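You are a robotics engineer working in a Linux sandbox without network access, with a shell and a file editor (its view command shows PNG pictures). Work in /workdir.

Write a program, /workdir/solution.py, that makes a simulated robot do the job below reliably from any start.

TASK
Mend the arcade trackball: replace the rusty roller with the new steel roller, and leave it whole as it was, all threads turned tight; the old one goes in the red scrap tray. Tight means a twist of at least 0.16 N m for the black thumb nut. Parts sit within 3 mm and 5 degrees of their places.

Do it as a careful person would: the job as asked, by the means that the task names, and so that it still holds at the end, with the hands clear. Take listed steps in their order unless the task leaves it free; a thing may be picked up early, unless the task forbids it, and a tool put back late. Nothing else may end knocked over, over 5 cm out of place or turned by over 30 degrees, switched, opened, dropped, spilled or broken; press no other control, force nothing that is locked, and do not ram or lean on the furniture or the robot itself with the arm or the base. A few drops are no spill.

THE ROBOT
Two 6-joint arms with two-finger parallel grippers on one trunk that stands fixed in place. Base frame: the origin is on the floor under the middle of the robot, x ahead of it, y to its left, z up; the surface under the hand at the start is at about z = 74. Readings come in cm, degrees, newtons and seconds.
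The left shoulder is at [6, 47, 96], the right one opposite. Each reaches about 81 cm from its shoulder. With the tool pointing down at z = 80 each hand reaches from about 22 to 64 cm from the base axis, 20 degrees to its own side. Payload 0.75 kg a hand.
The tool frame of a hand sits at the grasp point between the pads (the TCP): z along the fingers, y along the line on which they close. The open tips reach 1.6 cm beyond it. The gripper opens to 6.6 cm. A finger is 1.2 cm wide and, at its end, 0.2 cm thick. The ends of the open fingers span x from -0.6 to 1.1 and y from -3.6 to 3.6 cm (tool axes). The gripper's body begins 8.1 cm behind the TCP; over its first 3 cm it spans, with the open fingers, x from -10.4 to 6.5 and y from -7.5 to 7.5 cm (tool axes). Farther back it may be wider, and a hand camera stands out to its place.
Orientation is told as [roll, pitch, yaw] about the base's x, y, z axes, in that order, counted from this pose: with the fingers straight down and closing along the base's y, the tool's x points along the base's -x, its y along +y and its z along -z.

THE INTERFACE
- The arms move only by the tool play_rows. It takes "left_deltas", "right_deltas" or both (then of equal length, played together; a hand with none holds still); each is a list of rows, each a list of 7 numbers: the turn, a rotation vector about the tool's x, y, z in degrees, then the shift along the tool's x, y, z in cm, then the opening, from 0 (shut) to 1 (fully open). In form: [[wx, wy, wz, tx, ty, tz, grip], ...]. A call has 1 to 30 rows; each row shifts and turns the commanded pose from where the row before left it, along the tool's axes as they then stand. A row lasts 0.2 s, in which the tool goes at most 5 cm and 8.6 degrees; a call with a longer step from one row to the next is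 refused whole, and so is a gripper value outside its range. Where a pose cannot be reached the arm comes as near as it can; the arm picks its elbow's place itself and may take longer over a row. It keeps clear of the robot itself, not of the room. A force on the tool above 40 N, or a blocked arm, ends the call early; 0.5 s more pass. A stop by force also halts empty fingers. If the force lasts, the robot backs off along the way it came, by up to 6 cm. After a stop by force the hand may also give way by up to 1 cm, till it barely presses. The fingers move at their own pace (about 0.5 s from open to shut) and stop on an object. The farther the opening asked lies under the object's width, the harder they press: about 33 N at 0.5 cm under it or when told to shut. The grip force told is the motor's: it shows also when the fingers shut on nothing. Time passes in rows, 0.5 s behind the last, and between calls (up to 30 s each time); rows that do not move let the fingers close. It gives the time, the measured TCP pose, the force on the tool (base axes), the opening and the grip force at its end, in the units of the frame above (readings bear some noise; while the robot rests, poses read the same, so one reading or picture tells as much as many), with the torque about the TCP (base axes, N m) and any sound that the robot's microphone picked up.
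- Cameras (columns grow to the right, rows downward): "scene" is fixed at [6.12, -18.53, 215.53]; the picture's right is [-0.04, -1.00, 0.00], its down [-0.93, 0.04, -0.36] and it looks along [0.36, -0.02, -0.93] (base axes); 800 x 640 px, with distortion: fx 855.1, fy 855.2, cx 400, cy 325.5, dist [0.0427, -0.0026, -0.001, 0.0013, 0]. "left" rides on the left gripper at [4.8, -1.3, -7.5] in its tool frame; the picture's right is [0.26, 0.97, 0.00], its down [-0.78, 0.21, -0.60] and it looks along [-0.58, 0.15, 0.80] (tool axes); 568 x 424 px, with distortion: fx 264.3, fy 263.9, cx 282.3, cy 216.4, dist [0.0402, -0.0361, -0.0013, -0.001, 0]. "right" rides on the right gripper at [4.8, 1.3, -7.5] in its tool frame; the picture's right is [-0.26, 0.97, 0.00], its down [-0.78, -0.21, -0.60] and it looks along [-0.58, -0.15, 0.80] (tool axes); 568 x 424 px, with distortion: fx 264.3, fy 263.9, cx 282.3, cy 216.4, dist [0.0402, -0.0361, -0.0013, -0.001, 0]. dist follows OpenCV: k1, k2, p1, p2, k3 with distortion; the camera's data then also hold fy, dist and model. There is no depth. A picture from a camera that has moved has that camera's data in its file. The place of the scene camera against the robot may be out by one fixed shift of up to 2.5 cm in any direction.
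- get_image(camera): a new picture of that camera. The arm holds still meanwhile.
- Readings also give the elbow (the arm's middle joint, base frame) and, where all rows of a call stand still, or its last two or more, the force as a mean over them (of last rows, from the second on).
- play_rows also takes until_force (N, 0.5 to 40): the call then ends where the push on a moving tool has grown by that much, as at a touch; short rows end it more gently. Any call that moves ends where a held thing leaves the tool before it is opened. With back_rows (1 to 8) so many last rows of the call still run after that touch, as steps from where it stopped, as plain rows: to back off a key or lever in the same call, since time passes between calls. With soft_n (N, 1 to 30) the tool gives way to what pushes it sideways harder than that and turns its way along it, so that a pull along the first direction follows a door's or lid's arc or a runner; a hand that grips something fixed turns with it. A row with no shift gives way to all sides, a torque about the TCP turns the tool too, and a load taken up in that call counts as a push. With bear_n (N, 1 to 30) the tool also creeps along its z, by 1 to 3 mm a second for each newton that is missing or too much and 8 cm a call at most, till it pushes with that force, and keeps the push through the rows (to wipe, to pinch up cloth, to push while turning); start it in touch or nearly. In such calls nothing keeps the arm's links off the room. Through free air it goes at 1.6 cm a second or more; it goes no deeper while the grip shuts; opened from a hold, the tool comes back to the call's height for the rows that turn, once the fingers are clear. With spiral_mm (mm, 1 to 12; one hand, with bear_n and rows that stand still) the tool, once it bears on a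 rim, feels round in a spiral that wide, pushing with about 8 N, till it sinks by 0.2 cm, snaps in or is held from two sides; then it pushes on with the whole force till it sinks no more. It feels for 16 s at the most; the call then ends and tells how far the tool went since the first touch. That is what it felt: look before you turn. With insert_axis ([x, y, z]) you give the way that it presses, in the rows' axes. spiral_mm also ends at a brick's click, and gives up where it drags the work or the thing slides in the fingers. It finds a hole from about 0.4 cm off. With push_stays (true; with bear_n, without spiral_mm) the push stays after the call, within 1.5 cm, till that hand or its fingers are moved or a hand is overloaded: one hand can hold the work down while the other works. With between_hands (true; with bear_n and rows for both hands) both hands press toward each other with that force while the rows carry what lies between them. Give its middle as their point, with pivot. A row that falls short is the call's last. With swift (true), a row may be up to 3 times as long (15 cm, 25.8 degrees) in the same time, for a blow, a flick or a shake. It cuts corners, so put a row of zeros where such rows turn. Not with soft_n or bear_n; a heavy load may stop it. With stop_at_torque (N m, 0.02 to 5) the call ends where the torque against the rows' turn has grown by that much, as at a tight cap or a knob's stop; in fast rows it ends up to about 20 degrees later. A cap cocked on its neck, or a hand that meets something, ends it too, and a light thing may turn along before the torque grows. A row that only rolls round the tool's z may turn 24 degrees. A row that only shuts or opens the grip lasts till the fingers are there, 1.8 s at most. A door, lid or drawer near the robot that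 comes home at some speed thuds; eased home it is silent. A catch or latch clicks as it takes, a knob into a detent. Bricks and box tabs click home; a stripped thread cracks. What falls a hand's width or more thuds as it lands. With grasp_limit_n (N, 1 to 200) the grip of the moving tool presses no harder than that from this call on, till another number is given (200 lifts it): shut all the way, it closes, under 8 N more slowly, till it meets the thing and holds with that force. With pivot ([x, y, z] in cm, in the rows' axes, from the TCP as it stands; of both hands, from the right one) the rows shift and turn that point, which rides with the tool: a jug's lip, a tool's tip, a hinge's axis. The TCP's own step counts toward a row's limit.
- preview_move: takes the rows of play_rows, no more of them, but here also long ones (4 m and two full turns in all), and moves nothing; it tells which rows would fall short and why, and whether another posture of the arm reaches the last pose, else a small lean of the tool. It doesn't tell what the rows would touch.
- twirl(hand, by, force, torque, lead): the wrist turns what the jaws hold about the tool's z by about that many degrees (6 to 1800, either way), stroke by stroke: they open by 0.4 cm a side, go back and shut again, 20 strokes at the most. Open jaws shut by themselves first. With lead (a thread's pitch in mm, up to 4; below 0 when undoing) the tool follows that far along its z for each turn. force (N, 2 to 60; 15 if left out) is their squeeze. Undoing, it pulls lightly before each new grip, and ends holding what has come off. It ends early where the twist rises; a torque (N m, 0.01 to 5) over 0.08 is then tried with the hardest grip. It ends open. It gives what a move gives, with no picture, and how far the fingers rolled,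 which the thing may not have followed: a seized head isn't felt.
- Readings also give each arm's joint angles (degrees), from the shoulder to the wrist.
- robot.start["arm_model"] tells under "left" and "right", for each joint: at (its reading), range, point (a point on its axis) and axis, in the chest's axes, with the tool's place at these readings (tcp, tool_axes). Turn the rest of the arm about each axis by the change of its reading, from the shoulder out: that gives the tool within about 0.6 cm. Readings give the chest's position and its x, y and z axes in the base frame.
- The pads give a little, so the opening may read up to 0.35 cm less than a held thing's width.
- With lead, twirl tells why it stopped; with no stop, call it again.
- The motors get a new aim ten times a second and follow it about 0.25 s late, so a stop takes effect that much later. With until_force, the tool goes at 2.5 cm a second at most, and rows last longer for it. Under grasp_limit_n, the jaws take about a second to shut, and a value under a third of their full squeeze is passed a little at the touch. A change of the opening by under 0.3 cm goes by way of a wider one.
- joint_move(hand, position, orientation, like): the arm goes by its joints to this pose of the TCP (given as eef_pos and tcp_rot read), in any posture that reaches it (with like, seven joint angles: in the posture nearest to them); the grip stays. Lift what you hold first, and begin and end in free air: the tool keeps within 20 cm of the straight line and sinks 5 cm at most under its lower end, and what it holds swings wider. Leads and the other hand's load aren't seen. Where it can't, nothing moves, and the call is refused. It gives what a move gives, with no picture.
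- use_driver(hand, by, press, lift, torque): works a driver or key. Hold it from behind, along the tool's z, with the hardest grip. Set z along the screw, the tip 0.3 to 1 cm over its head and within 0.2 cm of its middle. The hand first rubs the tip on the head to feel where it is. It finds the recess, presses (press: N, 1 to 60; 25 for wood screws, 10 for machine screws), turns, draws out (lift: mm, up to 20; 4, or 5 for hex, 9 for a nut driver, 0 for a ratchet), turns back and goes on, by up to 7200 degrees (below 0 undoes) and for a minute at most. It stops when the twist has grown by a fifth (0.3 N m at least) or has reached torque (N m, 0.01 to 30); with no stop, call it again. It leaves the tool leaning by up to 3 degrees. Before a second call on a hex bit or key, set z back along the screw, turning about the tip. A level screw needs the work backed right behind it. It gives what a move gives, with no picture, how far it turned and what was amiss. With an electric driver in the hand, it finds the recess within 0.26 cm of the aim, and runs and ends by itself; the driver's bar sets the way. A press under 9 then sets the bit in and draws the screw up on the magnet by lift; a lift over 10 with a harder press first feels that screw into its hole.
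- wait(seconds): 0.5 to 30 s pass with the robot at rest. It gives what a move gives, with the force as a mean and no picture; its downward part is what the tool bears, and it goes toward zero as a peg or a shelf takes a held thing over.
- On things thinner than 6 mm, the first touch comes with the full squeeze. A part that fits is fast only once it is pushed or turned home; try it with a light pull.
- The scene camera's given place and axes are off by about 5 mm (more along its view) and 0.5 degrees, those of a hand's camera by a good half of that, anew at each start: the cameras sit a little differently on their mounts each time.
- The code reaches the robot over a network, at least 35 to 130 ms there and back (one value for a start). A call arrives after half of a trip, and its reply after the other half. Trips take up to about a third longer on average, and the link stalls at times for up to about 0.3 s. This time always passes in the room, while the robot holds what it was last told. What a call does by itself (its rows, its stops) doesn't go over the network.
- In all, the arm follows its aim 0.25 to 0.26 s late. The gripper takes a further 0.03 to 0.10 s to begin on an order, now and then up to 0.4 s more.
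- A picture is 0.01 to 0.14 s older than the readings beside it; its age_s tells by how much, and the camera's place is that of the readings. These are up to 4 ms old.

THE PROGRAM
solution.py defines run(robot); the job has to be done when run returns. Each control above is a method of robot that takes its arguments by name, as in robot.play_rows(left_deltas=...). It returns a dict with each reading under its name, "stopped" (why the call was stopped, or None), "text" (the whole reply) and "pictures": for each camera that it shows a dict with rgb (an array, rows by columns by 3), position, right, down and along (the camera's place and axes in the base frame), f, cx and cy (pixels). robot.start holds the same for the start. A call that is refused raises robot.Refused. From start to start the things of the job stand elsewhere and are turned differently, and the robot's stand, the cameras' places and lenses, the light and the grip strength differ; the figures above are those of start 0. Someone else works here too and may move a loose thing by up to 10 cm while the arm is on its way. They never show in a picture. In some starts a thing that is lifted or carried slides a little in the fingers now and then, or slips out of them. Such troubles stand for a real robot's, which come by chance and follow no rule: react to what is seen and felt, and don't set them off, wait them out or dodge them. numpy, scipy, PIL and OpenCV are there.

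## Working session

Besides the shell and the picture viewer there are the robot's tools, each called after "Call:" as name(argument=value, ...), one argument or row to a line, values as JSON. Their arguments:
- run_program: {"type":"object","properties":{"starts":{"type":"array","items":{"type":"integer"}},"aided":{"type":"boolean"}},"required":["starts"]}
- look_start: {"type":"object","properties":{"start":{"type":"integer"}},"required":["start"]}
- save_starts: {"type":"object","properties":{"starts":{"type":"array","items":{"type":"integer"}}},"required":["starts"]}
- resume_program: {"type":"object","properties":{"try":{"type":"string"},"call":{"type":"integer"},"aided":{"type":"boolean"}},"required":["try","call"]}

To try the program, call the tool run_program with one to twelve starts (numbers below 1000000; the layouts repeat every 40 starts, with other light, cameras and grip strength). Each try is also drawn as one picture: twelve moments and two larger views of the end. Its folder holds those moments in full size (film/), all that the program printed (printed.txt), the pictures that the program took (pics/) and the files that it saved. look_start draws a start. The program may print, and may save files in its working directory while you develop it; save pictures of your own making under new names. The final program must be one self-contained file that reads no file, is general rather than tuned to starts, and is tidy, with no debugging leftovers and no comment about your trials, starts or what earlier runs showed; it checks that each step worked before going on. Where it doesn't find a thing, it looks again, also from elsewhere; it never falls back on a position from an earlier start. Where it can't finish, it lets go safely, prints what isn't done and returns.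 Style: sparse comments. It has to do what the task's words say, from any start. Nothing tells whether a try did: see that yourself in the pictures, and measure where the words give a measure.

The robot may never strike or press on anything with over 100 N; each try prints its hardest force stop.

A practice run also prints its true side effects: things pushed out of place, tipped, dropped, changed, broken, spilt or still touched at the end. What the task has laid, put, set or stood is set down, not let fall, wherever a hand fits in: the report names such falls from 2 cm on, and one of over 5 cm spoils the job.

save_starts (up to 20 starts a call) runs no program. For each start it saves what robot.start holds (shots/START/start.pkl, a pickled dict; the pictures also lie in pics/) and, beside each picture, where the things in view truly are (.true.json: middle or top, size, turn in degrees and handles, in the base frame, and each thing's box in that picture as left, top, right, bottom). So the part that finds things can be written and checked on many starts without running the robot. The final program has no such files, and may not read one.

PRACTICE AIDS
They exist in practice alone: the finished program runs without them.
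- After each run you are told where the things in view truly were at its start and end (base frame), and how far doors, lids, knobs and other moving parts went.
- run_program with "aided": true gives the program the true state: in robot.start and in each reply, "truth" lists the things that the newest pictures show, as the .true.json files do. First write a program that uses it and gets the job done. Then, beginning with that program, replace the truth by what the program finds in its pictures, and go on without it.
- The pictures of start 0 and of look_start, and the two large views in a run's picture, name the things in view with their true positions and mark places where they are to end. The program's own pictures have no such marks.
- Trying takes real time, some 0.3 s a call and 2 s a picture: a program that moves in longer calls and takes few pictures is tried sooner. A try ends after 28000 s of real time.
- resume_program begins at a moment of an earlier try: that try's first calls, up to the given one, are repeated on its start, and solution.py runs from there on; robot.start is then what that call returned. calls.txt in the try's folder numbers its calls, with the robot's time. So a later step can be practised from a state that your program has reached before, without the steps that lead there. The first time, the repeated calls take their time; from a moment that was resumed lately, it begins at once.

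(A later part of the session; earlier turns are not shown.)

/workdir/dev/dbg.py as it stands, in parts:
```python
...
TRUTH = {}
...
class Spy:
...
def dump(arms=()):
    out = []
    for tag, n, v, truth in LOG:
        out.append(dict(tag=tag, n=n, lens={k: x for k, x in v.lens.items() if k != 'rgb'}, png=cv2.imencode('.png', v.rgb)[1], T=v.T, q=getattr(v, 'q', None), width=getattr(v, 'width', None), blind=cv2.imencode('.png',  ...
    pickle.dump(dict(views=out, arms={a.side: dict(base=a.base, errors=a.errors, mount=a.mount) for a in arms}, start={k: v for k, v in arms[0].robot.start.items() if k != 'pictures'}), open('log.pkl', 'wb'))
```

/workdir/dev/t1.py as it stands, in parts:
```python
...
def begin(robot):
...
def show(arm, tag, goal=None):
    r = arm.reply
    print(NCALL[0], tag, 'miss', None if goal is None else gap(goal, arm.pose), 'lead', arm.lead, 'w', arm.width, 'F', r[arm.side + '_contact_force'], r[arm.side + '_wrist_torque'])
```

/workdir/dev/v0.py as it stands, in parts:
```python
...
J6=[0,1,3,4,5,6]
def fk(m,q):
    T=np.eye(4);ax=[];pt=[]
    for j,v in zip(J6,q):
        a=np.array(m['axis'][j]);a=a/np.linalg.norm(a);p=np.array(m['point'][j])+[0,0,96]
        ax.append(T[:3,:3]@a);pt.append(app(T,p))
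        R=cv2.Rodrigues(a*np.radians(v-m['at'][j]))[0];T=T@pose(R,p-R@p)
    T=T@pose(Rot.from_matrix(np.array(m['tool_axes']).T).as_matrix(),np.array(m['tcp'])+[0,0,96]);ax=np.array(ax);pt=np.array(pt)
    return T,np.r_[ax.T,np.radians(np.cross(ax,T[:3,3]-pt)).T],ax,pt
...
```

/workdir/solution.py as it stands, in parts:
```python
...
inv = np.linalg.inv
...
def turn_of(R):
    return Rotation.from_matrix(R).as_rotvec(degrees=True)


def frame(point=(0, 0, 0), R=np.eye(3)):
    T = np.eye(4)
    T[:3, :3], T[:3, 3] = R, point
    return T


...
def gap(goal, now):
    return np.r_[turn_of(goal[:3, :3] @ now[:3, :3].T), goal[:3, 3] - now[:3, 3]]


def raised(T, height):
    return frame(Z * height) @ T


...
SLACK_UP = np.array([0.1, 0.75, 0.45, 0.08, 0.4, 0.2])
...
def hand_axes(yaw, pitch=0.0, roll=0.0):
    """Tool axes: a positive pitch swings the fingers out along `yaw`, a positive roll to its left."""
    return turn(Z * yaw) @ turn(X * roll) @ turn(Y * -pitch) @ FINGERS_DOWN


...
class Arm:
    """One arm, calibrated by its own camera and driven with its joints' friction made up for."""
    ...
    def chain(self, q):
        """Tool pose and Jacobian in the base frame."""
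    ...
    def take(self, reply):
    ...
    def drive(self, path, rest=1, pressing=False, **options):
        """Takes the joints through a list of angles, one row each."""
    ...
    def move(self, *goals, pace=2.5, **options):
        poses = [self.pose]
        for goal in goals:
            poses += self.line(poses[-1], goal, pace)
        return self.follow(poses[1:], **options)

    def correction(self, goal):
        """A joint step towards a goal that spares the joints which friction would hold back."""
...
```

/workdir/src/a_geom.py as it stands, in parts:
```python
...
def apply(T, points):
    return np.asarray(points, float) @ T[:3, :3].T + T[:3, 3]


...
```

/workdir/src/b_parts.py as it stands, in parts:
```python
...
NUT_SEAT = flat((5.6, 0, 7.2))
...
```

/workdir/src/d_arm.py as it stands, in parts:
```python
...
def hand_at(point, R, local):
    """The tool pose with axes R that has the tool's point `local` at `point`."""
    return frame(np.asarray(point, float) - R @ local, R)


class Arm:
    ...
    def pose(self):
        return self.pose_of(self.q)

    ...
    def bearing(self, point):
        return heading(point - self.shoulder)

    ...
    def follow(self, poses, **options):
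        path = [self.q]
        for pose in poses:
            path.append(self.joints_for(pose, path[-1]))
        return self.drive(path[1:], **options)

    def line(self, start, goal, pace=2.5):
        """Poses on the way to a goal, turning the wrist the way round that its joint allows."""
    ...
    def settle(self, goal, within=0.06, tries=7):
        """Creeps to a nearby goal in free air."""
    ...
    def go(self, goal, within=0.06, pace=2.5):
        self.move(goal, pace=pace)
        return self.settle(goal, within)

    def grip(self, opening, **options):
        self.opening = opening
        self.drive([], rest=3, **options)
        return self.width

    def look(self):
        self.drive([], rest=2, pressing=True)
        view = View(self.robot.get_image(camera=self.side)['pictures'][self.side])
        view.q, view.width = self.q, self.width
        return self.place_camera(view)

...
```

Call:
run_program(
  starts=[17],
  aided=true,
)

```text
start 17: the program ran to its end; ended at 168 s after 143 calls; force stops 0; side effects: none; picture: runs/006_start17/film.png
truly, at the start (base frame, cm): new steel roller middle [56.5, -18.6, 75.7], turned 110.0 degrees; large yellow ball middle [46.0, -4.0, 79.6], turned -90.0 degrees; cream trackball cover middle [46.8, -4.0, 80.7], turned -90.0 degrees; black thumb nut middle [51.6, -4.0, 82.0], turned -90.0 degrees; red scrap tray top [47.5, 27.0, 75.2], turned -90.0 degrees; arcade trackball housing middle [46.9, -4.0, 78.3], turned -90.0 degrees; red scrap tray middle [47.5, 27.0, 76.0], turned -90.0 degrees; blue work board middle [53.5, -4.0, 75.4], turned -90.0 degrees
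truly, at the end (base frame, cm): steel roller middle [47.8, -1.5, 77.1], turned 0.0 degrees; large yellow ball middle [46.0, -4.0, 79.6], turned -90.0 degrees; cream trackball cover middle [46.8, -4.0, 80.7], turned -90.0 degrees; black thumb nut middle [51.6, -4.0, 82.0], turned -90.0 degrees; red scrap tray top [47.5, 27.0, 75.2], turned -90.0 degrees; arcade trackball housing middle [46.9, -4.0, 78.3], turned -90.0 degrees; blue work board middle [53.5, -4.0, 75.4], turned -90.0 degrees; keypad leaflet middle [83.9, 1.0, 87.3], turned -90.0 degrees; red scrap tray middle [47.5, 27.0, 76.0], turned -90.0 degrees; red trackball ball middle [49.9, 45.1, 76.4], turned 1.0 degrees; small white dish middle [49.9, 45.1, 75.0], turned 1.0 degrees
-0.16] w 6.59 F [-6.9, -5.3, -0.4] [0.11, -0.13, -0.03]
127 settle miss [ 0.13 -0.36 -0.13  0.08 -0.06  0.06] lead [-0.1  -1.19  0.45 -0.08 -0.01 -0.14] w 6.59 F [1.5, 1.1, -1.1] [0.08, -0.12, -0.02]

128 moved 4.2 miss [-0.11  0.02  0.27 -0.    0.03  0.2 ] lead [-0.09 -1.86 -0.01 -0.08  0.15 -0.2 ] w 6.59 F [7.6, 6.7, -0.5] [-0.06, 0.1, 0.03]
129 settle miss [ 0.15 -0.19 -0.02  0.05  0.09  0.07] lead [ 0.1  -1.88 -0.45 -0.08  0.11 -0.1 ] w 6.59 F [-1.4, -0.5, -2.9] [0.1, -0.15, -0.04]
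130 settle miss [-0.53  0.35  0.01 -0.14 -0.12 -0.06] lead [ 0.1  -1.65 -0.45 -0.08  0.28  0.2 ] w 6.59 F [5.7, 5.7, -0.7] [-0.16, 0.15, 0.02]
131 settle miss [ 0.08  0.14 -0.13 -0.05  0.06 -0.07] lead [ 0.1  -1.55 -0.41  0.05  0.22  0.2 ] w 6.59 F [-1.6, -0.9, -2.5] [0.11, -0.09, 0.0]
132 settle miss [-0.25  0.19  0.44 -0.14 -0.03 -0.31] lead [ 0.1  -0.85  0.02  0.08 -0.28 -0.2 ] w 6.59 F [-4.2, -3.2, -1.4] [0.04, -0.05, 0.01]
133 settle miss [-0.08  0.22  0.06 -0.03  0.01  0.12] lead [ 0.09  0.5   0.02  0.08  0.18 -0.13] w 6.59 F [-4.4, -4.2, 0.4] [0.09, -0.05, -0.03]
134 settle miss [0.05 0.07 0.04 0.02 0.04 0.14] lead [ 0.03  0.43 -0.45  0.08  0.4  -0.11] w 6.59 F [-5.1, -4.4, -0.7] [0.08, -0.11, -0.01]
135 settle miss [0.07 0.04 0.03 0.01 0.04 0.1 ] lead [-0.09  0.69 -0.45  0.08  0.4  -0.17] w 6.59 F [-6.5, -5.0, -0.8] [0.06, -0.09, 0.0]

136 moved 3.6 miss [ 0.16 -0.43  0.35  0.06 -0.04  0.15] lead [-0.1   0.38  0.05  0.06 -0.1  -0.2 ] w 6.59 F [-7.2, -4.0, 0.4] [0.01, -0.07, -0.01]
137 settle miss [ 0.16 -0.42  0.35 -0.02  0.04  0.13] lead [-0.04 -1.75  0.45  0.02 -0.4  -0.2 ] w 6.59 F [2.6, 2.4, -0.2] [-0.09, 0.06, 0.01]
138 settle miss [ 0.07 -0.15  0.02 -0.06  0.02  0.1 ] lead [ 0.1  -1.9   0.45 -0.   -0.4  -0.14] w 6.59 F [7.6, 6.1, -0.6] [-0.07, 0.12, 0.02]
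139 settle miss [-0.08  0.23 -0.27 -0.07  0.02 -0.13] lead [ 0.1  -1.72  0.35 -0.08 -0.26  0.2 ] w 6.59 F [7.7, 6.7, -1.0] [-0.11, 0.12, 0.05]
140 settle miss [-0.01  0.08 -0.23  0.07  0.09  0.28] lead [ 0.1  -0.95 -0.37 -0.08  0.25  0.2 ] w 6.59 F [2.7, 3.0, -1.3] [0.0, -0.05, 0.03]
141 settle miss [ 0.   -0.01  0.36  0.02  0.02 -0.22] lead [ 0.06  0.08 -0.13  0.08 -0.07 -0.2 ] w 6.59 F [-3.8, -3.4, -1.1] [0.06, -0.04, -0.01]
142 settle miss [-0.32  0.48  0.27 -0.14 -0.1  -0.26] lead [-0.1   0.75 -0.23  0.08  0.04 -0.2 ] w 6.59 F [0.5, 0.2, 1.3] [-0.09, 0.05, -0.02]
143 settle miss [-0.08  0.12 -0.21  0.03 -0.06 -0.05] lead [-0.1   0.75 -0.11 -0.01  0.4   0.06] w 6.59 F [-0.5, -1.2, 0.7] [0.05, -0.11, -0.01]
```

```bash
cd /workdir; cut -d'w' -f1 runs/006_start17/printed.txt | head -75
```

```text
scene 0.9383535 0.8927444794952681 [-0.15  0.02  0.51 48.88 -6.48 74.58]
marks 3 [-0.44 -0.01 -0.04 -1.64 -0.48  1.02  0.    0.   -0.43  2.5  -1.65 -0.21  0.   -0.    0.01 -0.   -0.    0.  ]
marks 6 [-0.42 -0.01 -0.11 -1.86 -1.    1.55  0.    0.   -0.44  1.95 -1.89 -0.04 -0.02 -0.03  0.01 -0.01  0.01  0.  ]
marks 9 [-0.41  0.   -0.13 -1.95 -1.23  1.76  0.    0.   -0.4   1.82 -1.95 -0.13 -0.01 -0.03  0.01 -0.01  0.    0.  ]
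0.8883928571428571 [-0.14  0.58 -0.19 -2.43 -1.    3.48 -0.07  0.    0.63  1.94 -1.78  0.42 -0.07 -0.12  0.02 -0.02  0.02  0.  ]
0.894585726004922 [-0.03  0.18 -0.01 -2.33 -0.78  4.06 -0.21 -0.06  1.15  2.16 -1.81  0.1  -0.1  -0.19  0.03 -0.04  0.02 -0.04] [ 0.01 -0.18 -0.17 -0.2  -0.12  0.13]

32 moved 3.3 miss [ 0.11  0.23 -0.22 -0.04 -0.18 -0.08] lead [-0.1   0.42  0.45  0.08 -0.4  -0.2 ] 
33 settle miss [-0.04  0.1  -0.18 -0.19 -0.02 -0.06] lead [ 0.04 -1.63  0.45 -0.02 -0.4   0.11] 
34 settle miss [ 0.24 -0.45  0.22  0.06  0.19  0.57] lead [ 0.1  -1.9  -0.24 -0.08 -0.02  0.07] 
35 settle miss [ 0.11 -0.19 -0.11  0.04  0.09  0.06] lead [ 0.1  -1.89 -0.39 -0.08  0.12  0.03] 
36 settle miss [-0.02  0.19 -0.17 -0.   -0.05 -0.12] lead [ 0.03 -1.63 -0.38  0.04 -0.37  0.2 ] 
37 settle miss [ 0.04 -0.06 -0.04  0.12  0.05  0.45] lead [-0.1  -0.82 -0.45  0.02  0.4   0.2 ] 
38 settle miss [ 0.18 -0.02  0.34  0.01  0.1   0.07] lead [-0.1  -0.65 -0.45  0.08  0.25 -0.18] 
39 settle miss [-0.1   0.04 -0.2   0.    0.   -0.02] lead [-0.06 -0.12 -0.45 -0.08  0.28  0.16] 

40 moved 3.7 miss [-0.05 -0.01  0.15  0.05 -0.03  0.03] lead [ 0.04 -1.82  0.26 -0.06 -0.25 -0.01] 
41 settle miss [-0.14  0.18  0.16  0.   -0.06 -0.03] lead [-0.1  -1.72 -0.32  0.03  0.15 -0.2 ] 
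42 settle miss [-0.03 -0.02 -0.26  0.04  0.   -0.11] lead [-0.07 -1.31 -0.35 -0.08  0.14  0.16] 
43 settle miss [-0.3   0.74 -0.34 -0.16 -0.12 -0.19] lead [ 0.02 -0.09 -0.4   0.08  0.24  0.2 ] 
44 settle miss [-0.23  0.22  0.06 -0.02 -0.11 -0.01] lead [-0.1   0.71 -0.27  0.05  0.4   0.05] 
45 settle miss [-0.01  0.07  0.14 -0.02 -0.04  0.14] lead [-0.1   0.61 -0.45  0.02  0.4  -0.2 ] 
46 settle miss [ 0.34 -0.38  0.05  0.11  0.07  0.08] lead [-0.1   0.09 -0.39  0.08 -0.08 -0.2 ] 
47 settle miss [-0.17  0.04  0.12 -0.08 -0.05 -0.06] lead [-0.06 -0.28 -0.3   0.01 -0.21 -0.2 ] 

48 moved 3.2 miss [ 0.43 -0.34 -0.28  0.17  0.27  0.35] lead [-0.02  0.75 -0.45 -0.08  0.4   0.2 ] 
49 settle miss [ 0.37 -0.27 -0.33 -0.08  0.02  0.04] lead [ 0.1   0.06  0.45 -0.07 -0.4   0.2 ] 
50 settle miss [ 0.1  -0.32  0.08 -0.04 -0.04  0.29] lead [ 0.1  -1.91  0.45 -0.02 -0.35  0.06] 
51 settle miss [-0.09  0.04  0.03 -0.02 -0.03 -0.03] lead [ 0.1  -1.8   0.35 -0.08 -0.25 -0.2 ] 

53 moved 4.0 miss [-0.03 -0.24  0.27  0.03 -0.05  0.29] lead [-0.1   0.44  0.45 -0.07 -0.3  -0.2 ] 
54 settle miss [ 0.6  -0.68 -0.06  0.2   0.17  0.23] lead [-0.09 -1.87  0.26 -0.08 -0.31 -0.03] 
55 settle miss [ 0.16 -0.26 -0.09  0.09  0.04 -0.09] lead [-0.02 -1.81  0.45 -0.08 -0.4   0.2 ] 
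56 settle miss [-0.34  0.25  0.19 -0.09 -0.11 -0.15] lead [-0.05 -1.71  0.45 -0.06 -0.12 -0.05] 
57 settle miss [-0.12  0.08 -0.31 -0.03 -0.02 -0.02] lead [-0.06 -1.63  0.42 -0.08  0.4   0.2 ] 
58 settle miss [ 0.29 -0.3  -0.3   0.16  0.17  0.25] lead [ 0.1  -1.41 -0.23 -0.08  0.4   0.2 ] 
59 settle miss [0.23 0.1  0.23 0.06 0.12 0.06] lead [ 0.04 -0.86 -0.45  0.08  0.28 -0.2 ] 
60 settle miss [-0.05  0.14  0.23  0.   -0.05 -0.21] lead [-0.1   0.56 -0.06  0.08  0.08 -0.2 ] 

61 moved 4.4 miss [-0.38  0.26  0.24 -0.07 -0.12 -0.28] lead [-0.1  -1.69  0.45  0.06 -0.31 -0.2 ] 
62 settle miss [-0.26  0.42 -0.25 -0.09 -0.02 -0.11] lead [-0.08 -0.49  0.17  0.02  0.05  0.07] 
63 settle miss [-0.18  0.12 -0.17  0.02  0.01 -0.09] lead [ 0.07  0.75 -0.45 -0.01  0.4   0.2 ] 
64 settle miss [-0.09  0.03 -0.17  0.01  0.02  0.11] lead [ 0.1   0.75 -0.45 -0.08  0.4   0.2 ] 
65 settle miss [ 0.19  0.15  0.31 -0.01  0.05  0.01] lead [ 0.03  0.75 -0.42  0.08  0.29 -0.2 ] 
66 settle miss [ 0.22  0.23  0.02 -0.05 -0.   -0.  ] lead [-0.1   0.66 -0.28  0.08  0.24 -0.2 ] 
67 settle miss [-0.15 -0.22  0.04  0.02 -0.06  0.01] lead [-0.05  0.39  0.24 -0.08  0.4  -0.12] 
68 settle miss [ 0.05 -0.45  0.06  0.09  0.02  0.08] lead [ 0.1  -0.12  0.45 -0.08  0.16  0.2 ] 

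69 moved 3.9 miss [ 0.33 -0.37  0.24  0.04  0.07  0.01] lead [-0.07  0.49  0.07 -0.08 -0.36 -0.2 ] 
70 settle miss [ 0.28 -0.1  -0.24 -0.03  0.05  0.05] lead [ 0.1  -0.68  0.45  0.01 -0.4   0.08] 
71 settle miss [ 0.21 -0.02 -0.26  0.    0.07  0.13] lead [ 0.1  -1.85  0.17  0.08 -0.21  0.2 ] 
72 settle miss [-0.73  0.71  0.14 -0.16 -0.16 -0.52] lead [ 0.09 -1.35 -0.45  0.08  0.14 -0.04] 
73 settle miss [ 0.08 -0.2  -0.22  0.13  0.06  0.15] lead [ 0.04  0.7   0.14 -0.08  0.35  0.09] 
74 settle miss [ 0.48 -0.54  0.04  0.19  0.15  0.32] lead [-0.07  0.51 -0.45 -0.08 -0.08  0.14] 
75 settle miss [-0.05 -0.02  0.1  -0.04 -0.06 -0.1 ] lead [-0.09 -0.07 -0.14 -0.08 -0.4  -0.2 ] 
76 settle miss [-0.16  0.    0.08 -0.05 -0.04  0.21] lead [-0.04 -0.41  0.08 -0.08  0.21 -0.2 ] 

78 moved 5.6 miss [-0.22  0.17  0.34 -0.07  0.01  0.02] lead [ 0.1   0.75  0.33 -0.08 -0.07 -0.02] 
79 settle miss [ 0.24 -0.64  0.18  0.19  0.15  0.3 ] lead [ 0.1   0.41  0.03 -0.08 -0.03 -0.2 ] 
80 settle miss [-0.03  0.5  -0.04 -0.2  -0.12  0.05] lead [ 0.   -1.56 -0.21  0.08  0.1  -0.2 ] 
81 settle miss [ 0.01  0.03 -0.03 -0.02 -0.11 -0.04] lead [-0.1  -1.85  0.45  0.05  0.23 -0.2 ] 
82 settle miss [ 0.11  0.08 -0.04 -0.02 -0.06 -0.06] lead [-0.1  -1.83  0.45  0.08 -0.4  -0.2 ] 
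83 settle miss [-0.03  0.03 -0.05 -0.   -0.1  -0.08] lead [-0.1  -1.85  0.45  0.04 -0.4  -0.2 ] 
84 settle miss [-0.11  0.13 -0.02 -0.12  0.04 -0.08] lead [ 0.02 -1.85  0.45 -0.08 -0.4  -0.06] 
85 settle miss [-0.05  0.12  0.23 -0.    0.1   0.14] lead [ 0.1  -1.75 -0.04 -0.06  0.09  0.02] 

86 moved 6.0 miss [-0.13  0.07 -0.11  0.08  0.08  0.19] lead [-0.03 -1.65 -0.27 -0.05  0.26  0.02] 
87 settle miss [ 0.   -0.17  0.33  0.12  0.1   0.05] lead [ 0.1  -0.8  -0.45 -0.08  0.24 -0.05] 
88 settle miss [-0.01 -0.15  0.13  0.06  0.06 -0.01] lead [ 0.1   0.46 -0.44 -0.08  0.16 -0.19] 
89 settle miss [-0.13  0.13 -0.08 -0.03 -0.07  0.13] lead [ 0.06  0.64 -0.45 -0.08  0.1  -0.13] 
90 settle miss [ 0.   -0.17  0.14 -0.   -0.07 -0.07] lead [-0.1  -0.11 -0.07 -0.08 -0.04  0.04] 
91 settle miss [-0.02 -0.    0.12 -0.   -0.05  0.08] lead [-0.1  -0.53  0.29 -0.08 -0.11 -0.2 ] 
92 settle miss [ 0.11 -0.23 -0.18  0.1   0.01  0.18] lead [-0.1  -1.56  0.28 -0.08  0.4  -0.03] 
93 settle miss [ 0.17  0.12  0.13 -0.06  0.03  0.03] lead [-0.1  -1.84 -0.27  0.08  0.14 -0.05] 
```

```bash
cd /workdir; cat > dev/m2.py <<'EOF'
def run(robot):
    robot = Spy(robot)
    A = Arm(robot, 'right')
    A.move(frame((45, -10, 92), hand_axes(42, 15)), frame((51, -6, 88), hand_axes(42, 18)))
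    qc = A.q.copy(); D = []
    def step(dq, n=1):
        nonlocal qc
        s = inv(A.chain(qc)[0]) @ A.chain(qc + dq)[0]; qc = qc + dq
        A.take(robot.play_rows(right_deltas=[[*(turn_of(s[:3, :3]) / n).tolist(), *(s[:3, 3] / n).tolist(), 1.0]] * n))
        D.append((qc, A.q, A.reply))
    for j, d, n in ((0, .04, 10), (1, .2, 20), (2, .1, 16), (3, .08, 10), (4, .1, 16), (5, .08, 10)):
        for sg, m in ((1, n // 2), (-1, n), (1, n)):
            for i in range(m): step(np.eye(6)[j] * d * sg)
    pickle.dump(D, open('log.pkl', 'wb'))
EOF
cat src/[a-d]_*.py dev/dbg.py dev/t1.py dev/m2.py > solution.py
```

```text
(no output)
```

Call:
run_program(
  starts=[17],
  aided=true,
)

```text
start 17: the program ran to its end; ended at 160 s after 206 calls; force stops 0; side effects: none; picture: runs/007_start17/film.png
truly, at the start (base frame, cm): new steel roller middle [56.5, -18.6, 75.7], turned 110.0 degrees; large yellow ball middle [46.0, -4.0, 79.6], turned -90.0 degrees; cream trackball cover middle [46.8, -4.0, 80.7], turned -90.0 degrees; black thumb nut middle [51.6, -4.0, 82.0], turned -90.0 degrees; red scrap tray top [47.5, 27.0, 75.2], turned -90.0 degrees; arcade trackball housing middle [46.9, -4.0, 78.3], turned -90.0 degrees; red scrap tray middle [47.5, 27.0, 76.0], turned -90.0 degrees; blue work board middle [53.5, -4.0, 75.4], turned -90.0 degrees
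truly, at the end (base frame, cm): new steel roller middle [56.5, -18.6, 75.7], turned 110.0 degrees; steel roller middle [47.8, -1.5, 77.1], turned 0.0 degrees; large yellow ball middle [46.0, -4.0, 79.6], turned -90.0 degrees; cream trackball cover middle [46.8, -4.0, 80.7], turned -90.0 degrees; black thumb nut middle [51.6, -4.0, 82.0], turned -90.0 degrees; red scrap tray top [47.5, 27.0, 75.2], turned -90.0 degrees; arcade trackball housing middle [46.9, -4.0, 78.3], turned -90.0 degrees; blue work board middle [53.5, -4.0, 75.4], turned -90.0 degrees; keypad leaflet middle [83.9, 1.0, 87.3], turned -90.0 degrees; red scrap tray middle [47.5, 27.0, 76.0], turned -90.0 degrees
```

```bash
cd /workdir/dev; cat > a5.py <<'EOF'
from v0 import *
D=pickle.load(open('../runs/007_start17/log.pkl','rb'))
img=np.full((1000,1450,3),255,'uint8');q0=D[0][0]
Y=[70,250,520,680,820,950];S=[150,50,80,100,80,100]
for i,(qc,q,r) in enumerate(D):
    qr=np.array(r['right_joint angles'])[J6]
    for a in range(6):
        for v,c,s in ((qc,(0,0,0),1),(q,(0,0,255),2),(qr,(0,170,0),1)): cv2.circle(img,(5+i*7,int(Y[a]-(v-q0)[a]*S[a])),s,c,-1)
cv2.imwrite('../pics/m.png',img)
EOF
python3 a5.py
```

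```text
(no output)
```

View /workdir/pics/m.png

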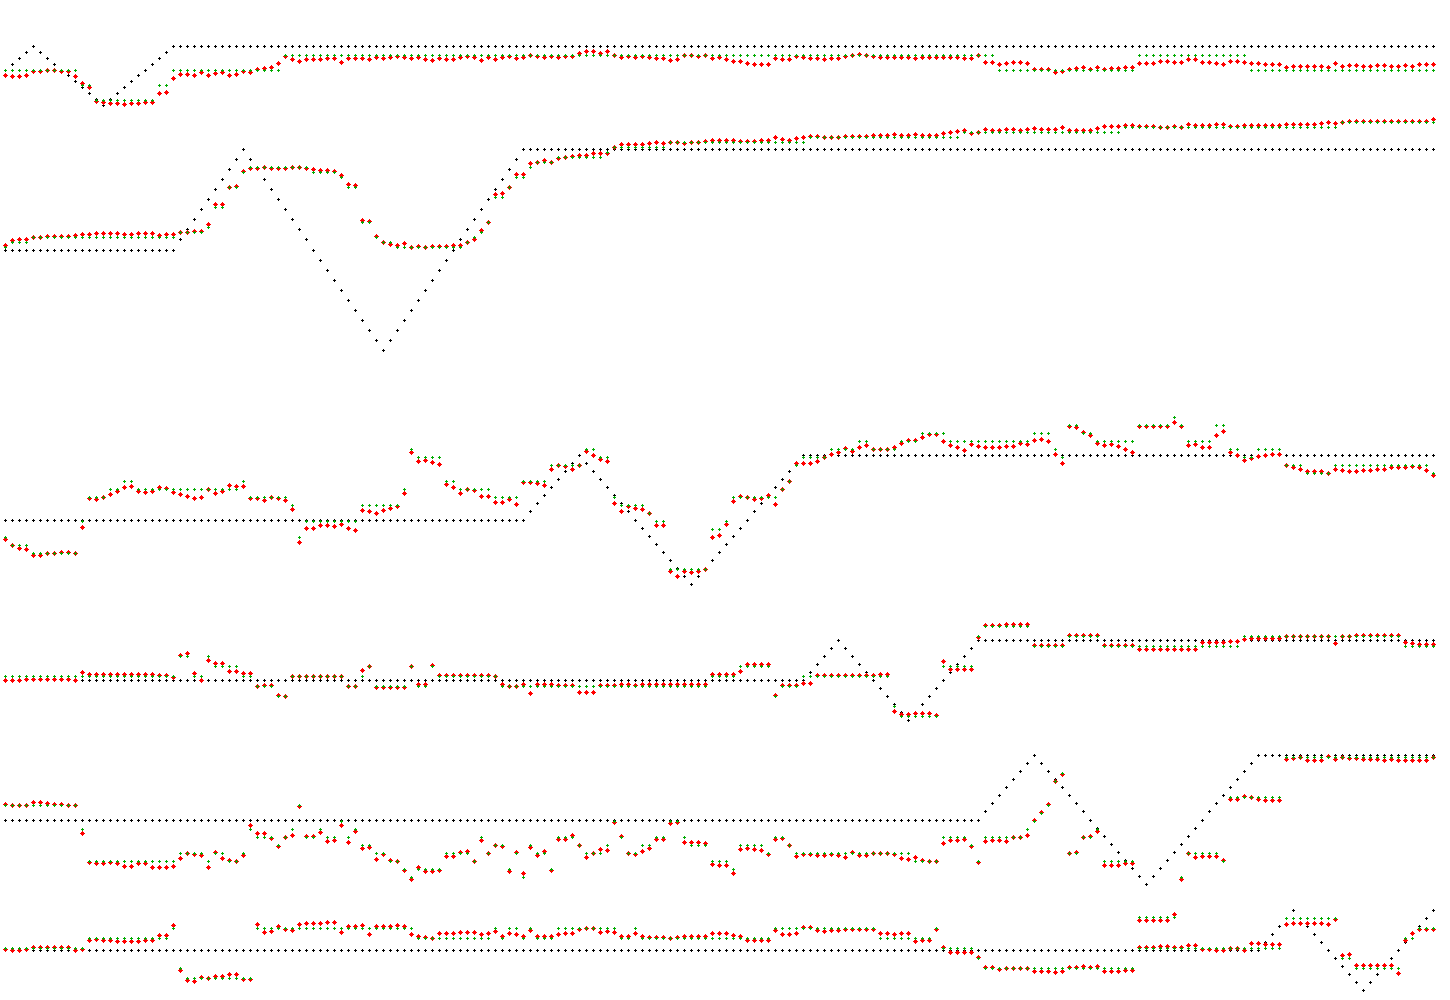

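```bash
cd /workdir; python3 - <<'EOF'
s=open('dev/m2.py').read()
s=s.replace("1.0]] * n))","1.0]] * n + [[0,0,1.3,0,0,0,1],[0,0,-1.3,0,0,0,1]]*2))")
open('dev/m2.py','w').write(s)
EOF
cat src/[a-d]_*.py dev/dbg.py dev/t1.py dev/m2.py > solution.py
```

```text
(no output)
```

Call:
run_program(
  starts=[17],
  aided=true,
)

```text
start 17: the program ran to its end; ended at 325 s after 206 calls; force stops 0; side effects: none; picture: runs/008_start17/film.png
truly, at the start (base frame, cm): new steel roller middle [56.5, -18.6, 75.7], turned 110.0 degrees; large yellow ball middle [46.0, -4.0, 79.6], turned -90.0 degrees; cream trackball cover middle [46.8, -4.0, 80.7], turned -90.0 degrees; black thumb nut middle [51.6, -4.0, 82.0], turned -90.0 degrees; red scrap tray top [47.5, 27.0, 75.2], turned -90.0 degrees; arcade trackball housing middle [46.9, -4.0, 78.3], turned -90.0 degrees; red scrap tray middle [47.5, 27.0, 76.0], turned -90.0 degrees; blue work board middle [53.5, -4.0, 75.4], turned -90.0 degrees
truly, at the end (base frame, cm): new steel roller middle [56.5, -18.6, 75.7], turned 110.0 degrees; steel roller middle [47.8, -1.5, 77.1], turned 0.0 degrees; large yellow ball middle [46.0, -4.0, 79.6], turned -90.0 degrees; cream trackball cover middle [46.8, -4.0, 80.7], turned -90.0 degrees; black thumb nut middle [51.6, -4.0, 82.0], turned -90.0 degrees; red scrap tray top [47.5, 27.0, 75.2], turned -90.0 degrees; arcade trackball housing middle [46.9, -4.0, 78.3], turned -90.0 degrees; blue work board middle [53.5, -4.0, 75.4], turned -90.0 degrees; keypad leaflet middle [83.9, 1.0, 87.3], turned -90.0 degrees; red scrap tray middle [47.5, 27.0, 76.0], turned -90.0 degrees
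```

```bash
cd /workdir/dev; sed -i 's/007_/008_/' a5.py; python3 a5.py
```

```text
(no output)
```

View /workdir/pics/m.png

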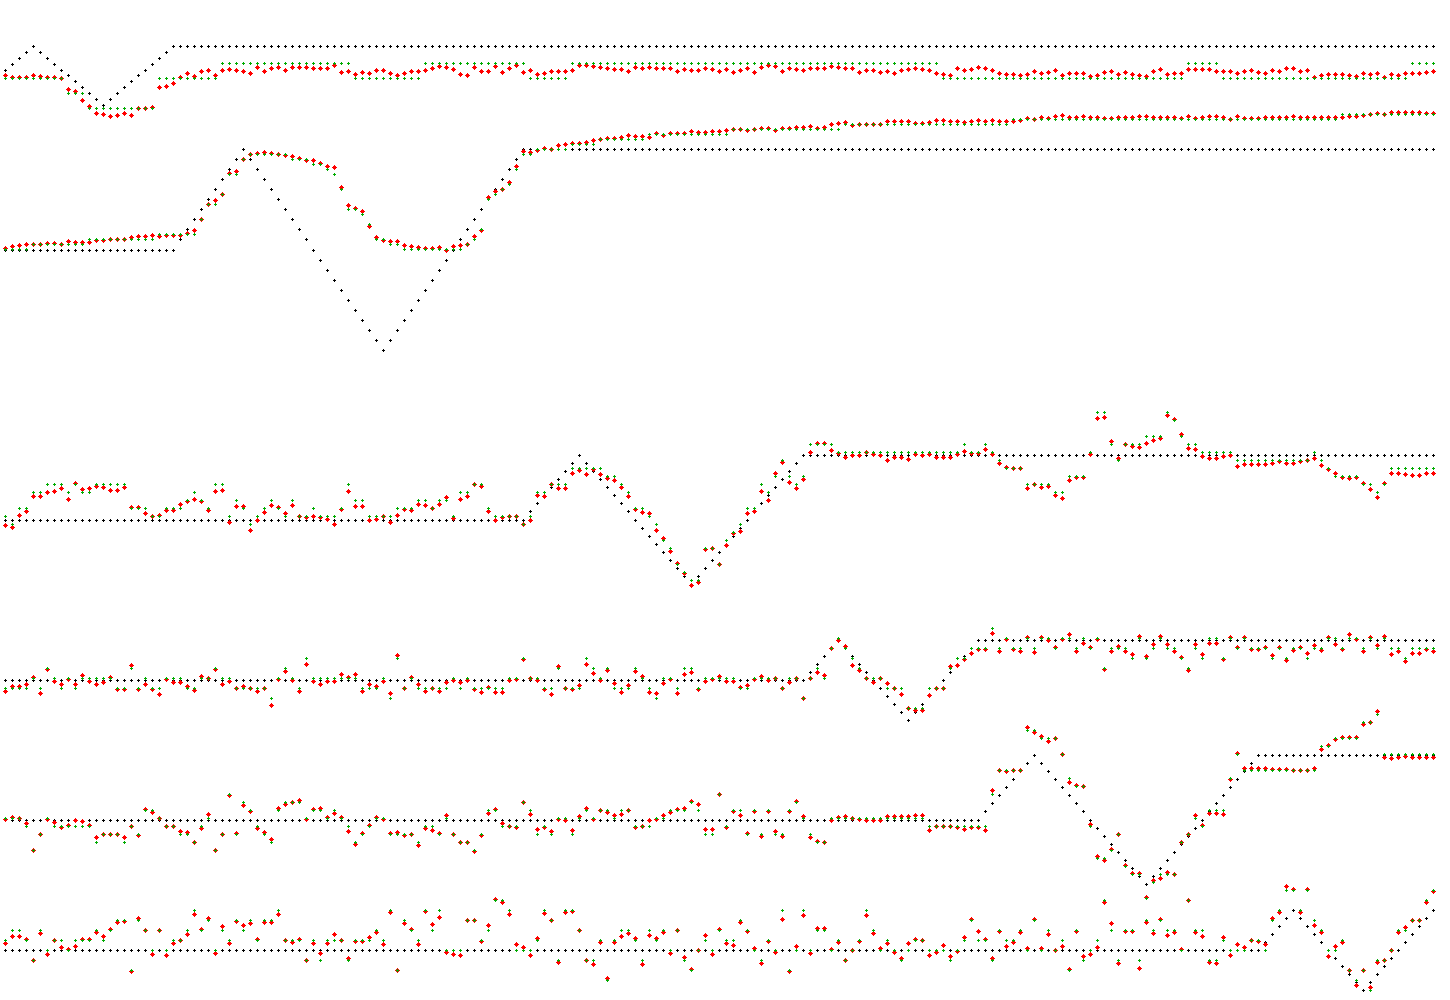

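```bash
cd /workdir/dev; cat > a6.py <<'EOF'
from v0 import *
m=pickle.load(open('../shots/17/start.pkl','rb'))['arm_model']['right']
img=np.full((1000,1450,3),255,'uint8')
for run,c in (('007',(0,0,255)),('008',(255,0,0))):
    D=pickle.load(open(f'../runs/{run}_start17/log.pkl','rb'));E=[]
    Rz=Rot.from_euler('z',-42,degrees=True).as_matrix()
    for i,(qc,q,r) in enumerate(D):
        q=q.copy();q[1]=qc[1]-(q[2]-qc[2])*.5;q[4]-=q[1]-qc[1]; A=fk(m,qc)[0];B=fk(m,q)[0]
        q=D[i][1].copy();q[1]=qc[1]-(q[2]-qc[2])*.5; B=fk(m,q)[0]
        E.append(np.r_[Rz@(B[:3,3]-A[:3,3]),Rz@Rot.from_matrix(B[:3,:3]@A[:3,:3].T).as_rotvec(degrees=True)])
        for a in range(6): cv2.circle(img,(5+i*7,int(80+a*165-E[-1][a]*(400 if a<3 else 100))),2,c,-1)
    print(np.std(E,0))
for a in range(6): cv2.line(img,(0,80+a*165),(1450,80+a*165),(0,0,0))
cv2.imwrite('../pics/m.png',cv2.resize(img,None,fx=.7,fy=.7,interpolation=cv2.INTER_AREA))
EOF
python3 a6.py
```

```text
[0.058 0.05  0.014 0.086 0.169 0.129]
[0.058 0.042 0.013 0.067 0.133 0.135]
```

View /workdir/pics/m.png

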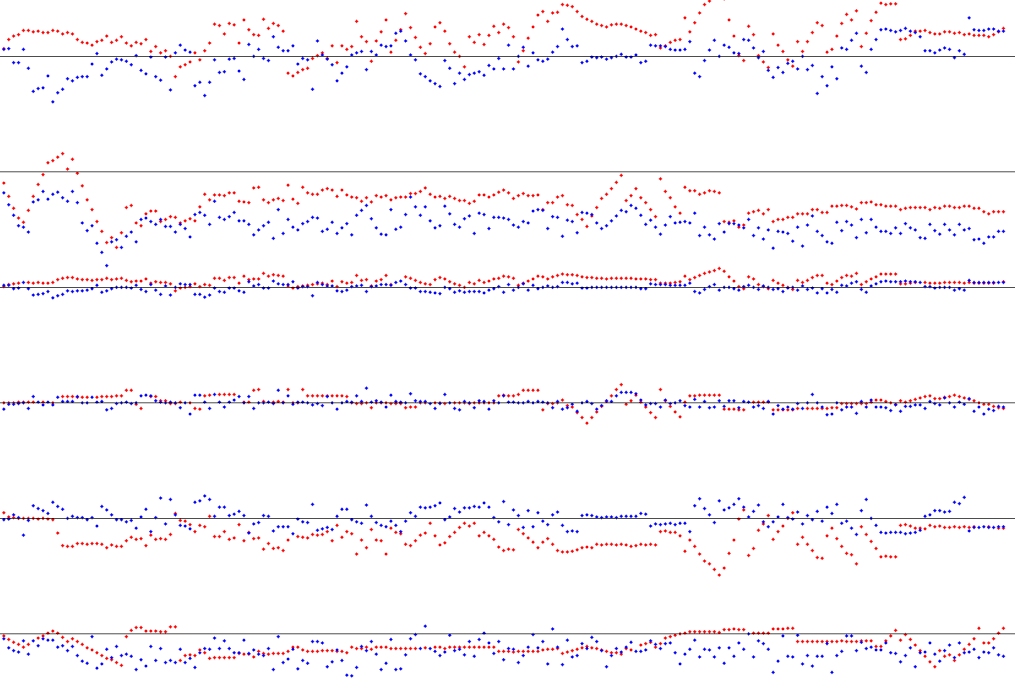

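```bash
cd /workdir; cat > dev/m3.py <<'EOF'
def run(robot):
    robot = Spy(robot)
    A = Arm(robot, 'right')
    A.move(frame((45, -10, 92), hand_axes(42, 15)))
    for name, sl, gain in (('a', [.08, .7, .2, 0, 0, 0], .8), ('b', [.08, .7, 0, 0, 0, 0], .8), ('c', [.08, .7, .35, 0, 0, 0], .8), ('d', [.04, .7, .2, 0, .15, 0], .8), ('e', [.08, .7, .2, 0, 0, 0], .5)):
        SLACK_UP[:] = sl; rng = np.random.default_rng(0)
        for P, pitch in (((51, -5, 88), 18), ((40, -25, 83), 0)):
            E = []
            for i in range(10):
                G = frame(P + rng.uniform(-1, 1, 3), hand_axes(42 + rng.uniform(-20, 20), pitch))
                A.move(raised(G, 4), G, pace=1); e = [gap(G, A.pose)]
                for k in range(5):
                    A.drive([A.q + gain * A.correction(G)]); e.append(gap(G, A.pose))
                G = raised(G, -1.5); A.move(G, pace=.4); e.append(gap(G, A.pose))
                E.append(e)
            E = np.array(E)
            print(name, pitch, 'xy', np.sqrt((E[..., 3:5] ** 2).sum(2).mean(0)), 'z', np.sqrt((E[..., 5] ** 2).mean(0)), 'bias', E[:, 0, 3:].mean(0), E[:, -1, 3:].mean(0))
            A.move(frame((45, -10, 92), hand_axes(42, 15)))
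EOF
cat src/[a-d]_*.py dev/dbg.py dev/t1.py dev/m3.py > solution.py
```

```text
(no output)
```

Call:
run_program(
  starts=[17],
  aided=true,
)

```text
start 17: the program ran to its end; ended at 980 s after 711 calls; force stops 0; side effects: none; picture: runs/009_start17/film.png
truly, at the start (base frame, cm): new steel roller middle [56.5, -18.6, 75.7], turned 110.0 degrees; large yellow ball middle [46.0, -4.0, 79.6], turned -90.0 degrees; cream trackball cover middle [46.8, -4.0, 80.7], turned -90.0 degrees; black thumb nut middle [51.6, -4.0, 82.0], turned -90.0 degrees; red scrap tray top [47.5, 27.0, 75.2], turned -90.0 degrees; arcade trackball housing middle [46.9, -4.0, 78.3], turned -90.0 degrees; red scrap tray middle [47.5, 27.0, 76.0], turned -90.0 degrees; blue work board middle [53.5, -4.0, 75.4], turned -90.0 degrees
truly, at the end (base frame, cm): new steel roller middle [56.5, -18.6, 75.7], turned 110.0 degrees; steel roller middle [47.8, -1.5, 77.1], turned 0.0 degrees; large yellow ball middle [46.0, -4.0, 79.6], turned -90.0 degrees; cream trackball cover middle [46.8, -4.0, 80.7], turned -90.0 degrees; black thumb nut middle [51.6, -4.0, 82.0], turned -90.0 degrees; red scrap tray top [47.5, 27.0, 75.2], turned -90.0 degrees; arcade trackball housing middle [46.9, -4.0, 78.3], turned -90.0 degrees; blue work board middle [53.5, -4.0, 75.4], turned -90.0 degrees; red scrap tray middle [47.5, 27.0, 76.0], turned -90.0 degrees; keypad leaflet middle [83.9, 1.0, 87.3], turned -90.0 degrees
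a 18 xy [0.11 0.17 0.11 0.06 0.07 0.08 0.12] z [0.28 0.46 0.27 0.21 0.12 0.12 0.15] bias [0.04 0.05 0.19] [ 0.03 -0.01 -0.04]
a 0 xy [0.13 0.14 0.1  0.07 0.08 0.09 0.16] z [0.13 0.16 0.11 0.06 0.07 0.07 0.12] bias [0.07 0.06 0.07] [0.06 0.01 0.01]
b 18 xy [0.18 0.16 0.11 0.12 0.12 0.07 0.22] z [0.27 0.5  0.24 0.26 0.16 0.14 0.32] bias [0.04 0.   0.11] [-0.08 -0.07 -0.12]
b 0 xy [0.18 0.11 0.11 0.11 0.09 0.11 0.19] z [0.13 0.13 0.13 0.11 0.08 0.09 0.12] bias [-0.06 -0.04 -0.01] [-0.06 -0.1  -0.08]
c 18 xy [0.14 0.16 0.12 0.1  0.08 0.12 0.19] z [0.28 0.43 0.15 0.14 0.16 0.14 0.21] bias [0.08 0.04 0.18] [0.1  0.06 0.17]
c 0 xy [0.16 0.15 0.07 0.06 0.06 0.06 0.16] z [0.14 0.19 0.09 0.04 0.05 0.07 0.11] bias [0.11 0.05 0.12] [0.09 0.04 0.07]
d 18 xy [0.13 0.14 0.13 0.11 0.08 0.09 0.12] z [0.2  0.39 0.23 0.16 0.1  0.11 0.19] bias [-0.03  0.02  0.08] [-0.03 -0.06 -0.09]
d 0 xy [0.12 0.13 0.16 0.1  0.09 0.12 0.16] z [0.15 0.18 0.12 0.07 0.05 0.07 0.05] bias [ 0.04 -0.05  0.06] [-0.07 -0.06 -0.03]
e 18 xy [0.18 0.18 0.15 0.09 0.08 0.08 0.11] z [0.28 0.54 0.41 0.2  0.12 0.13 0.21] bias [0.11 0.09 0.21] [-0.   -0.02  0.12]
e 0 xy [0.13 0.12 0.1  0.09 0.09 0.08 0.12] z [0.08 0.15 0.15 0.08 0.1  0.09 0.06] bias [ 0.01 -0.01  0.05] [0.05 0.03 0.  ]
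```

```bash
cd /workdir; sed -i 's/^SLACK_UP = .*/SLACK_UP = np.array([0.08, 0.7, 0.22, 0, 0, 0])/' src/d_arm.py
cat > dev/m4.py <<'EOF'
def tr(*names):
    return ' | '.join(f"{n.split()[-1]} {t['centre']} y{t['yaw']} t{t['tilt']}" for n, t in TRUTH.items() if any(k in n for k in names))
NUT_GRIP = np.array([0.3, 0, 1.2])
def run(robot):
    robot = Spy(robot)
    A, left = begin(robot)
    try:
        P = NUT_SEAT[:3, 3].copy(); b = A.bearing(P)
        at = lambda a, dz=0: hand_at(P + Z * dz, hand_axes(b + a, 18), NUT_GRIP)
        A.opening = 3.8
        A.move(raised(A.pose, 13 - A.pose[2, 3]), at(-35, 5)); A.go(at(-35, 1.5)); A.go(at(-35), pace=.4); show(A, 'at', at(-35)); A.look()
        for i in range(30):
            A.grip(0, pressing=True); show(A, 'shut', at(-35))
            if i == 0: A.look()
            A.follow([at(a) for a in np.linspace(-35, 35, 11)[1:]], pressing=True); show(A, 'turned', at(35))
            z0 = A.pose[2, 3]
            A.move(raised(A.pose, .6), pressing=True, pace=.3); show(A, 'pulled', at(35)); print(tr('nut', 'housing'))
            if A.pose[2, 3] - z0 > .3: break
            P[2] = apply(A.pose, NUT_GRIP)[2] - .03
            A.opening = 3.8
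            A.drive([A.q - A.lead * .8], rest=2); show(A, 'open', at(35))
            A.follow([at(a) for a in np.linspace(35, -35, 11)[1:]]); A.settle(at(-35), .1)
        A.move(raised(A.pose, 3)); A.look(); print(tr('nut', 'housing'))
    finally:
        dump((A, left))
EOF
cat src/[a-d]_*.py dev/dbg.py dev/t1.py dev/m4.py > solution.py
```

```text
(no output)
```

Call:
run_program(
  starts=[1],
  aided=true,
)

```text
start 1: the program ran to its end; ended at 223 s after 156 calls; force stops 4, the hardest at 56 N; side effects: tb nut is still touched; picture: runs/010_start1/film.png
truly, at the start (base frame, cm): new steel roller middle [49.8, -24.1, 75.7], turned -57.0 degrees; large yellow ball middle [46.0, -4.0, 79.6], turned -90.0 degrees; cream trackball cover middle [46.8, -4.0, 80.7], turned -90.0 degrees; black thumb nut middle [51.6, -4.0, 82.0], turned -90.0 degrees; red scrap tray top [47.5, 27.0, 75.2], turned -90.0 degrees; arcade trackball housing middle [46.9, -4.0, 78.3], turned -90.0 degrees; blue work board middle [53.5, -4.0, 75.4], turned -90.0 degrees; red scrap tray middle [47.5, 27.0, 76.0], turned -90.0 degrees
truly, at the end (base frame, cm): new steel roller middle [49.7, -24.1, 75.7], turned -57.0 degrees; large yellow ball middle [46.3, -4.4, 80.2], turned -89.0 degrees; cream trackball cover middle [47.0, -4.4, 81.5], turned -89.0 degrees; black thumb nut middle [51.5, -4.4, 83.6], turned -31.0 degrees; red scrap tray top [47.5, 27.0, 75.2], turned -90.0 degrees; arcade trackball housing middle [47.3, -4.4, 79.1], turned -90.0 degrees; blue work board middle [53.5, -3.9, 75.4], turned -90.0 degrees; keypad leaflet middle [83.9, 1.0, 87.3], turned -90.0 degrees; red scrap tray middle [47.5, 27.0, 76.0], turned -90.0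 degrees; red trackball ball middle [45.7, 52.6, 76.4], turned -32.0 degrees; small white dish middle [45.7, 52.6, 75.0], turned -32.0 degrees
8, 20.8] [0.03, 0.36, 0.08]
  ! 134 ['stops so far: 3, the hardest at 56 N']
  ! 135 ['stops so far: 3, the hardest at 56 N']
  ! 136 ['stops so far: 3, the hardest at 56 N']
  ! 137 ['stops so far: 3, the hardest at 56 N']
  ! 138 ['stops so far: 3, the hardest at 56 N']
  ! 139 ['stops so far: 3, the hardest at 56 N']
  ! 140 ['stops so far: 3, the hardest at 56 N']
  ! 141 ['stops so far: 3, the hardest at 56 N']
  ! 142 ['stops so far: 3, the hardest at 56 N']
142 shut miss [ 0.14  0.03  0.35 -0.11  0.17  0.07] lead [ 0.24 -1.97  0.08  0.24 -0.41 -0.32] w 2.38 F [3.0, -4.8, 6.6] [-0.16, -0.2, 0.05]
  ! 143 ['stops so far: 3, the hardest at 56 N']
143 turned miss [-0.24  0.09  1.39 -0.32  0.36  0.04] lead [ 0.31  1.27 -1.49  0.29  1.09 -1.14] w 2.38 F [-5.2, -11.4, 18.0] [0.02, -0.24, -0.08]
  ! 144 ['stops so far: 3, the hardest at 56 N']
144 pulled miss [ 0.21 -0.56  1.65 -0.21  0.46  0.06] lead [ 0.33 -2.67 -1.16  0.02  0.74 -0.33] w 2.38 F [4.5, -1.0, -2.5] [0.09, -0.36, -0.11]
nut [51.9, -4.2, 82.2] y-104.0 t0 | housing [47.2, -4.1, 78.4] y-90.0 t0
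  ! 145 ['stops so far: 3, the hardest at 56 N']
145 open miss [-0.23 -1.39  2.32  0.09  0.28 -0.04] lead [-0.08  0.7   0.22  0.    0.    0.  ] w 3.67 F [-11.3, -12.5, 35.5] [-0.5, -0.53, -0.22]
  ! 146 ['stops so far: 4, the hardest at 56 N', 'stopped in row 2 (right hand): the force on the tool passed its limit at 44 N (the readings are from after the stop); the commanded pose is now the measured one']
  ! 147 ['stops so far: 4, the hardest at 56 N']
  ! 148 ['stops so far: 4, the hardest at 56 N']
  ! 149 ['stops so far: 4, the hardest at 56 N']
  ! 150 ['stops so far: 4, the hardest at 56 N']
  ! 151 ['stops so far: 4, the hardest at 56 N']
151 shut miss [-0.08  0.31 -0.01 -0.18  0.17 -0.03] lead [ 0.27  0.38  0.49  0.1  -0.55  0.24] w 2.38 F [-4.3, -5.5, 3.4] [0.0, -0.1, 0.02]
  ! 152 ['stops so far: 4, the hardest at 56 N']
152 turned miss [ 0.33 -0.09  0.17 -0.37  0.22 -0.04] lead [ 0.23 -0.36  2.02  0.38 -1.46 -0.19] w 2.38 F [-10.3, -10.8, 3.3] [0.06, -0.34, -0.05]
  ! 153 ['stops so far: 4, the hardest at 56 N']
153 pulled miss [ 0.77 -0.28 -0.61 -0.22  0.01 -0.43] lead [-0.03 -3.05  1.59  0.17 -1.23  0.29] w 2.38 F [-7.5, -5.1, -11.6] [0.04, -0.37, -0.04]
nut [51.8, -3.9, 82.6] y-31.0 t2 | housing [47.2, -4.0, 78.6] y-89.0 t2
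  ! 154 ['stops so far: 4, the hardest at 56 N']
  ! 155 ['stops so far: 4, the hardest at 56 N']
nut [51.5, -4.4, 83.6] y-31.0 t7 | housing [47.3, -4.4, 79.1] y-90.0 t7
```

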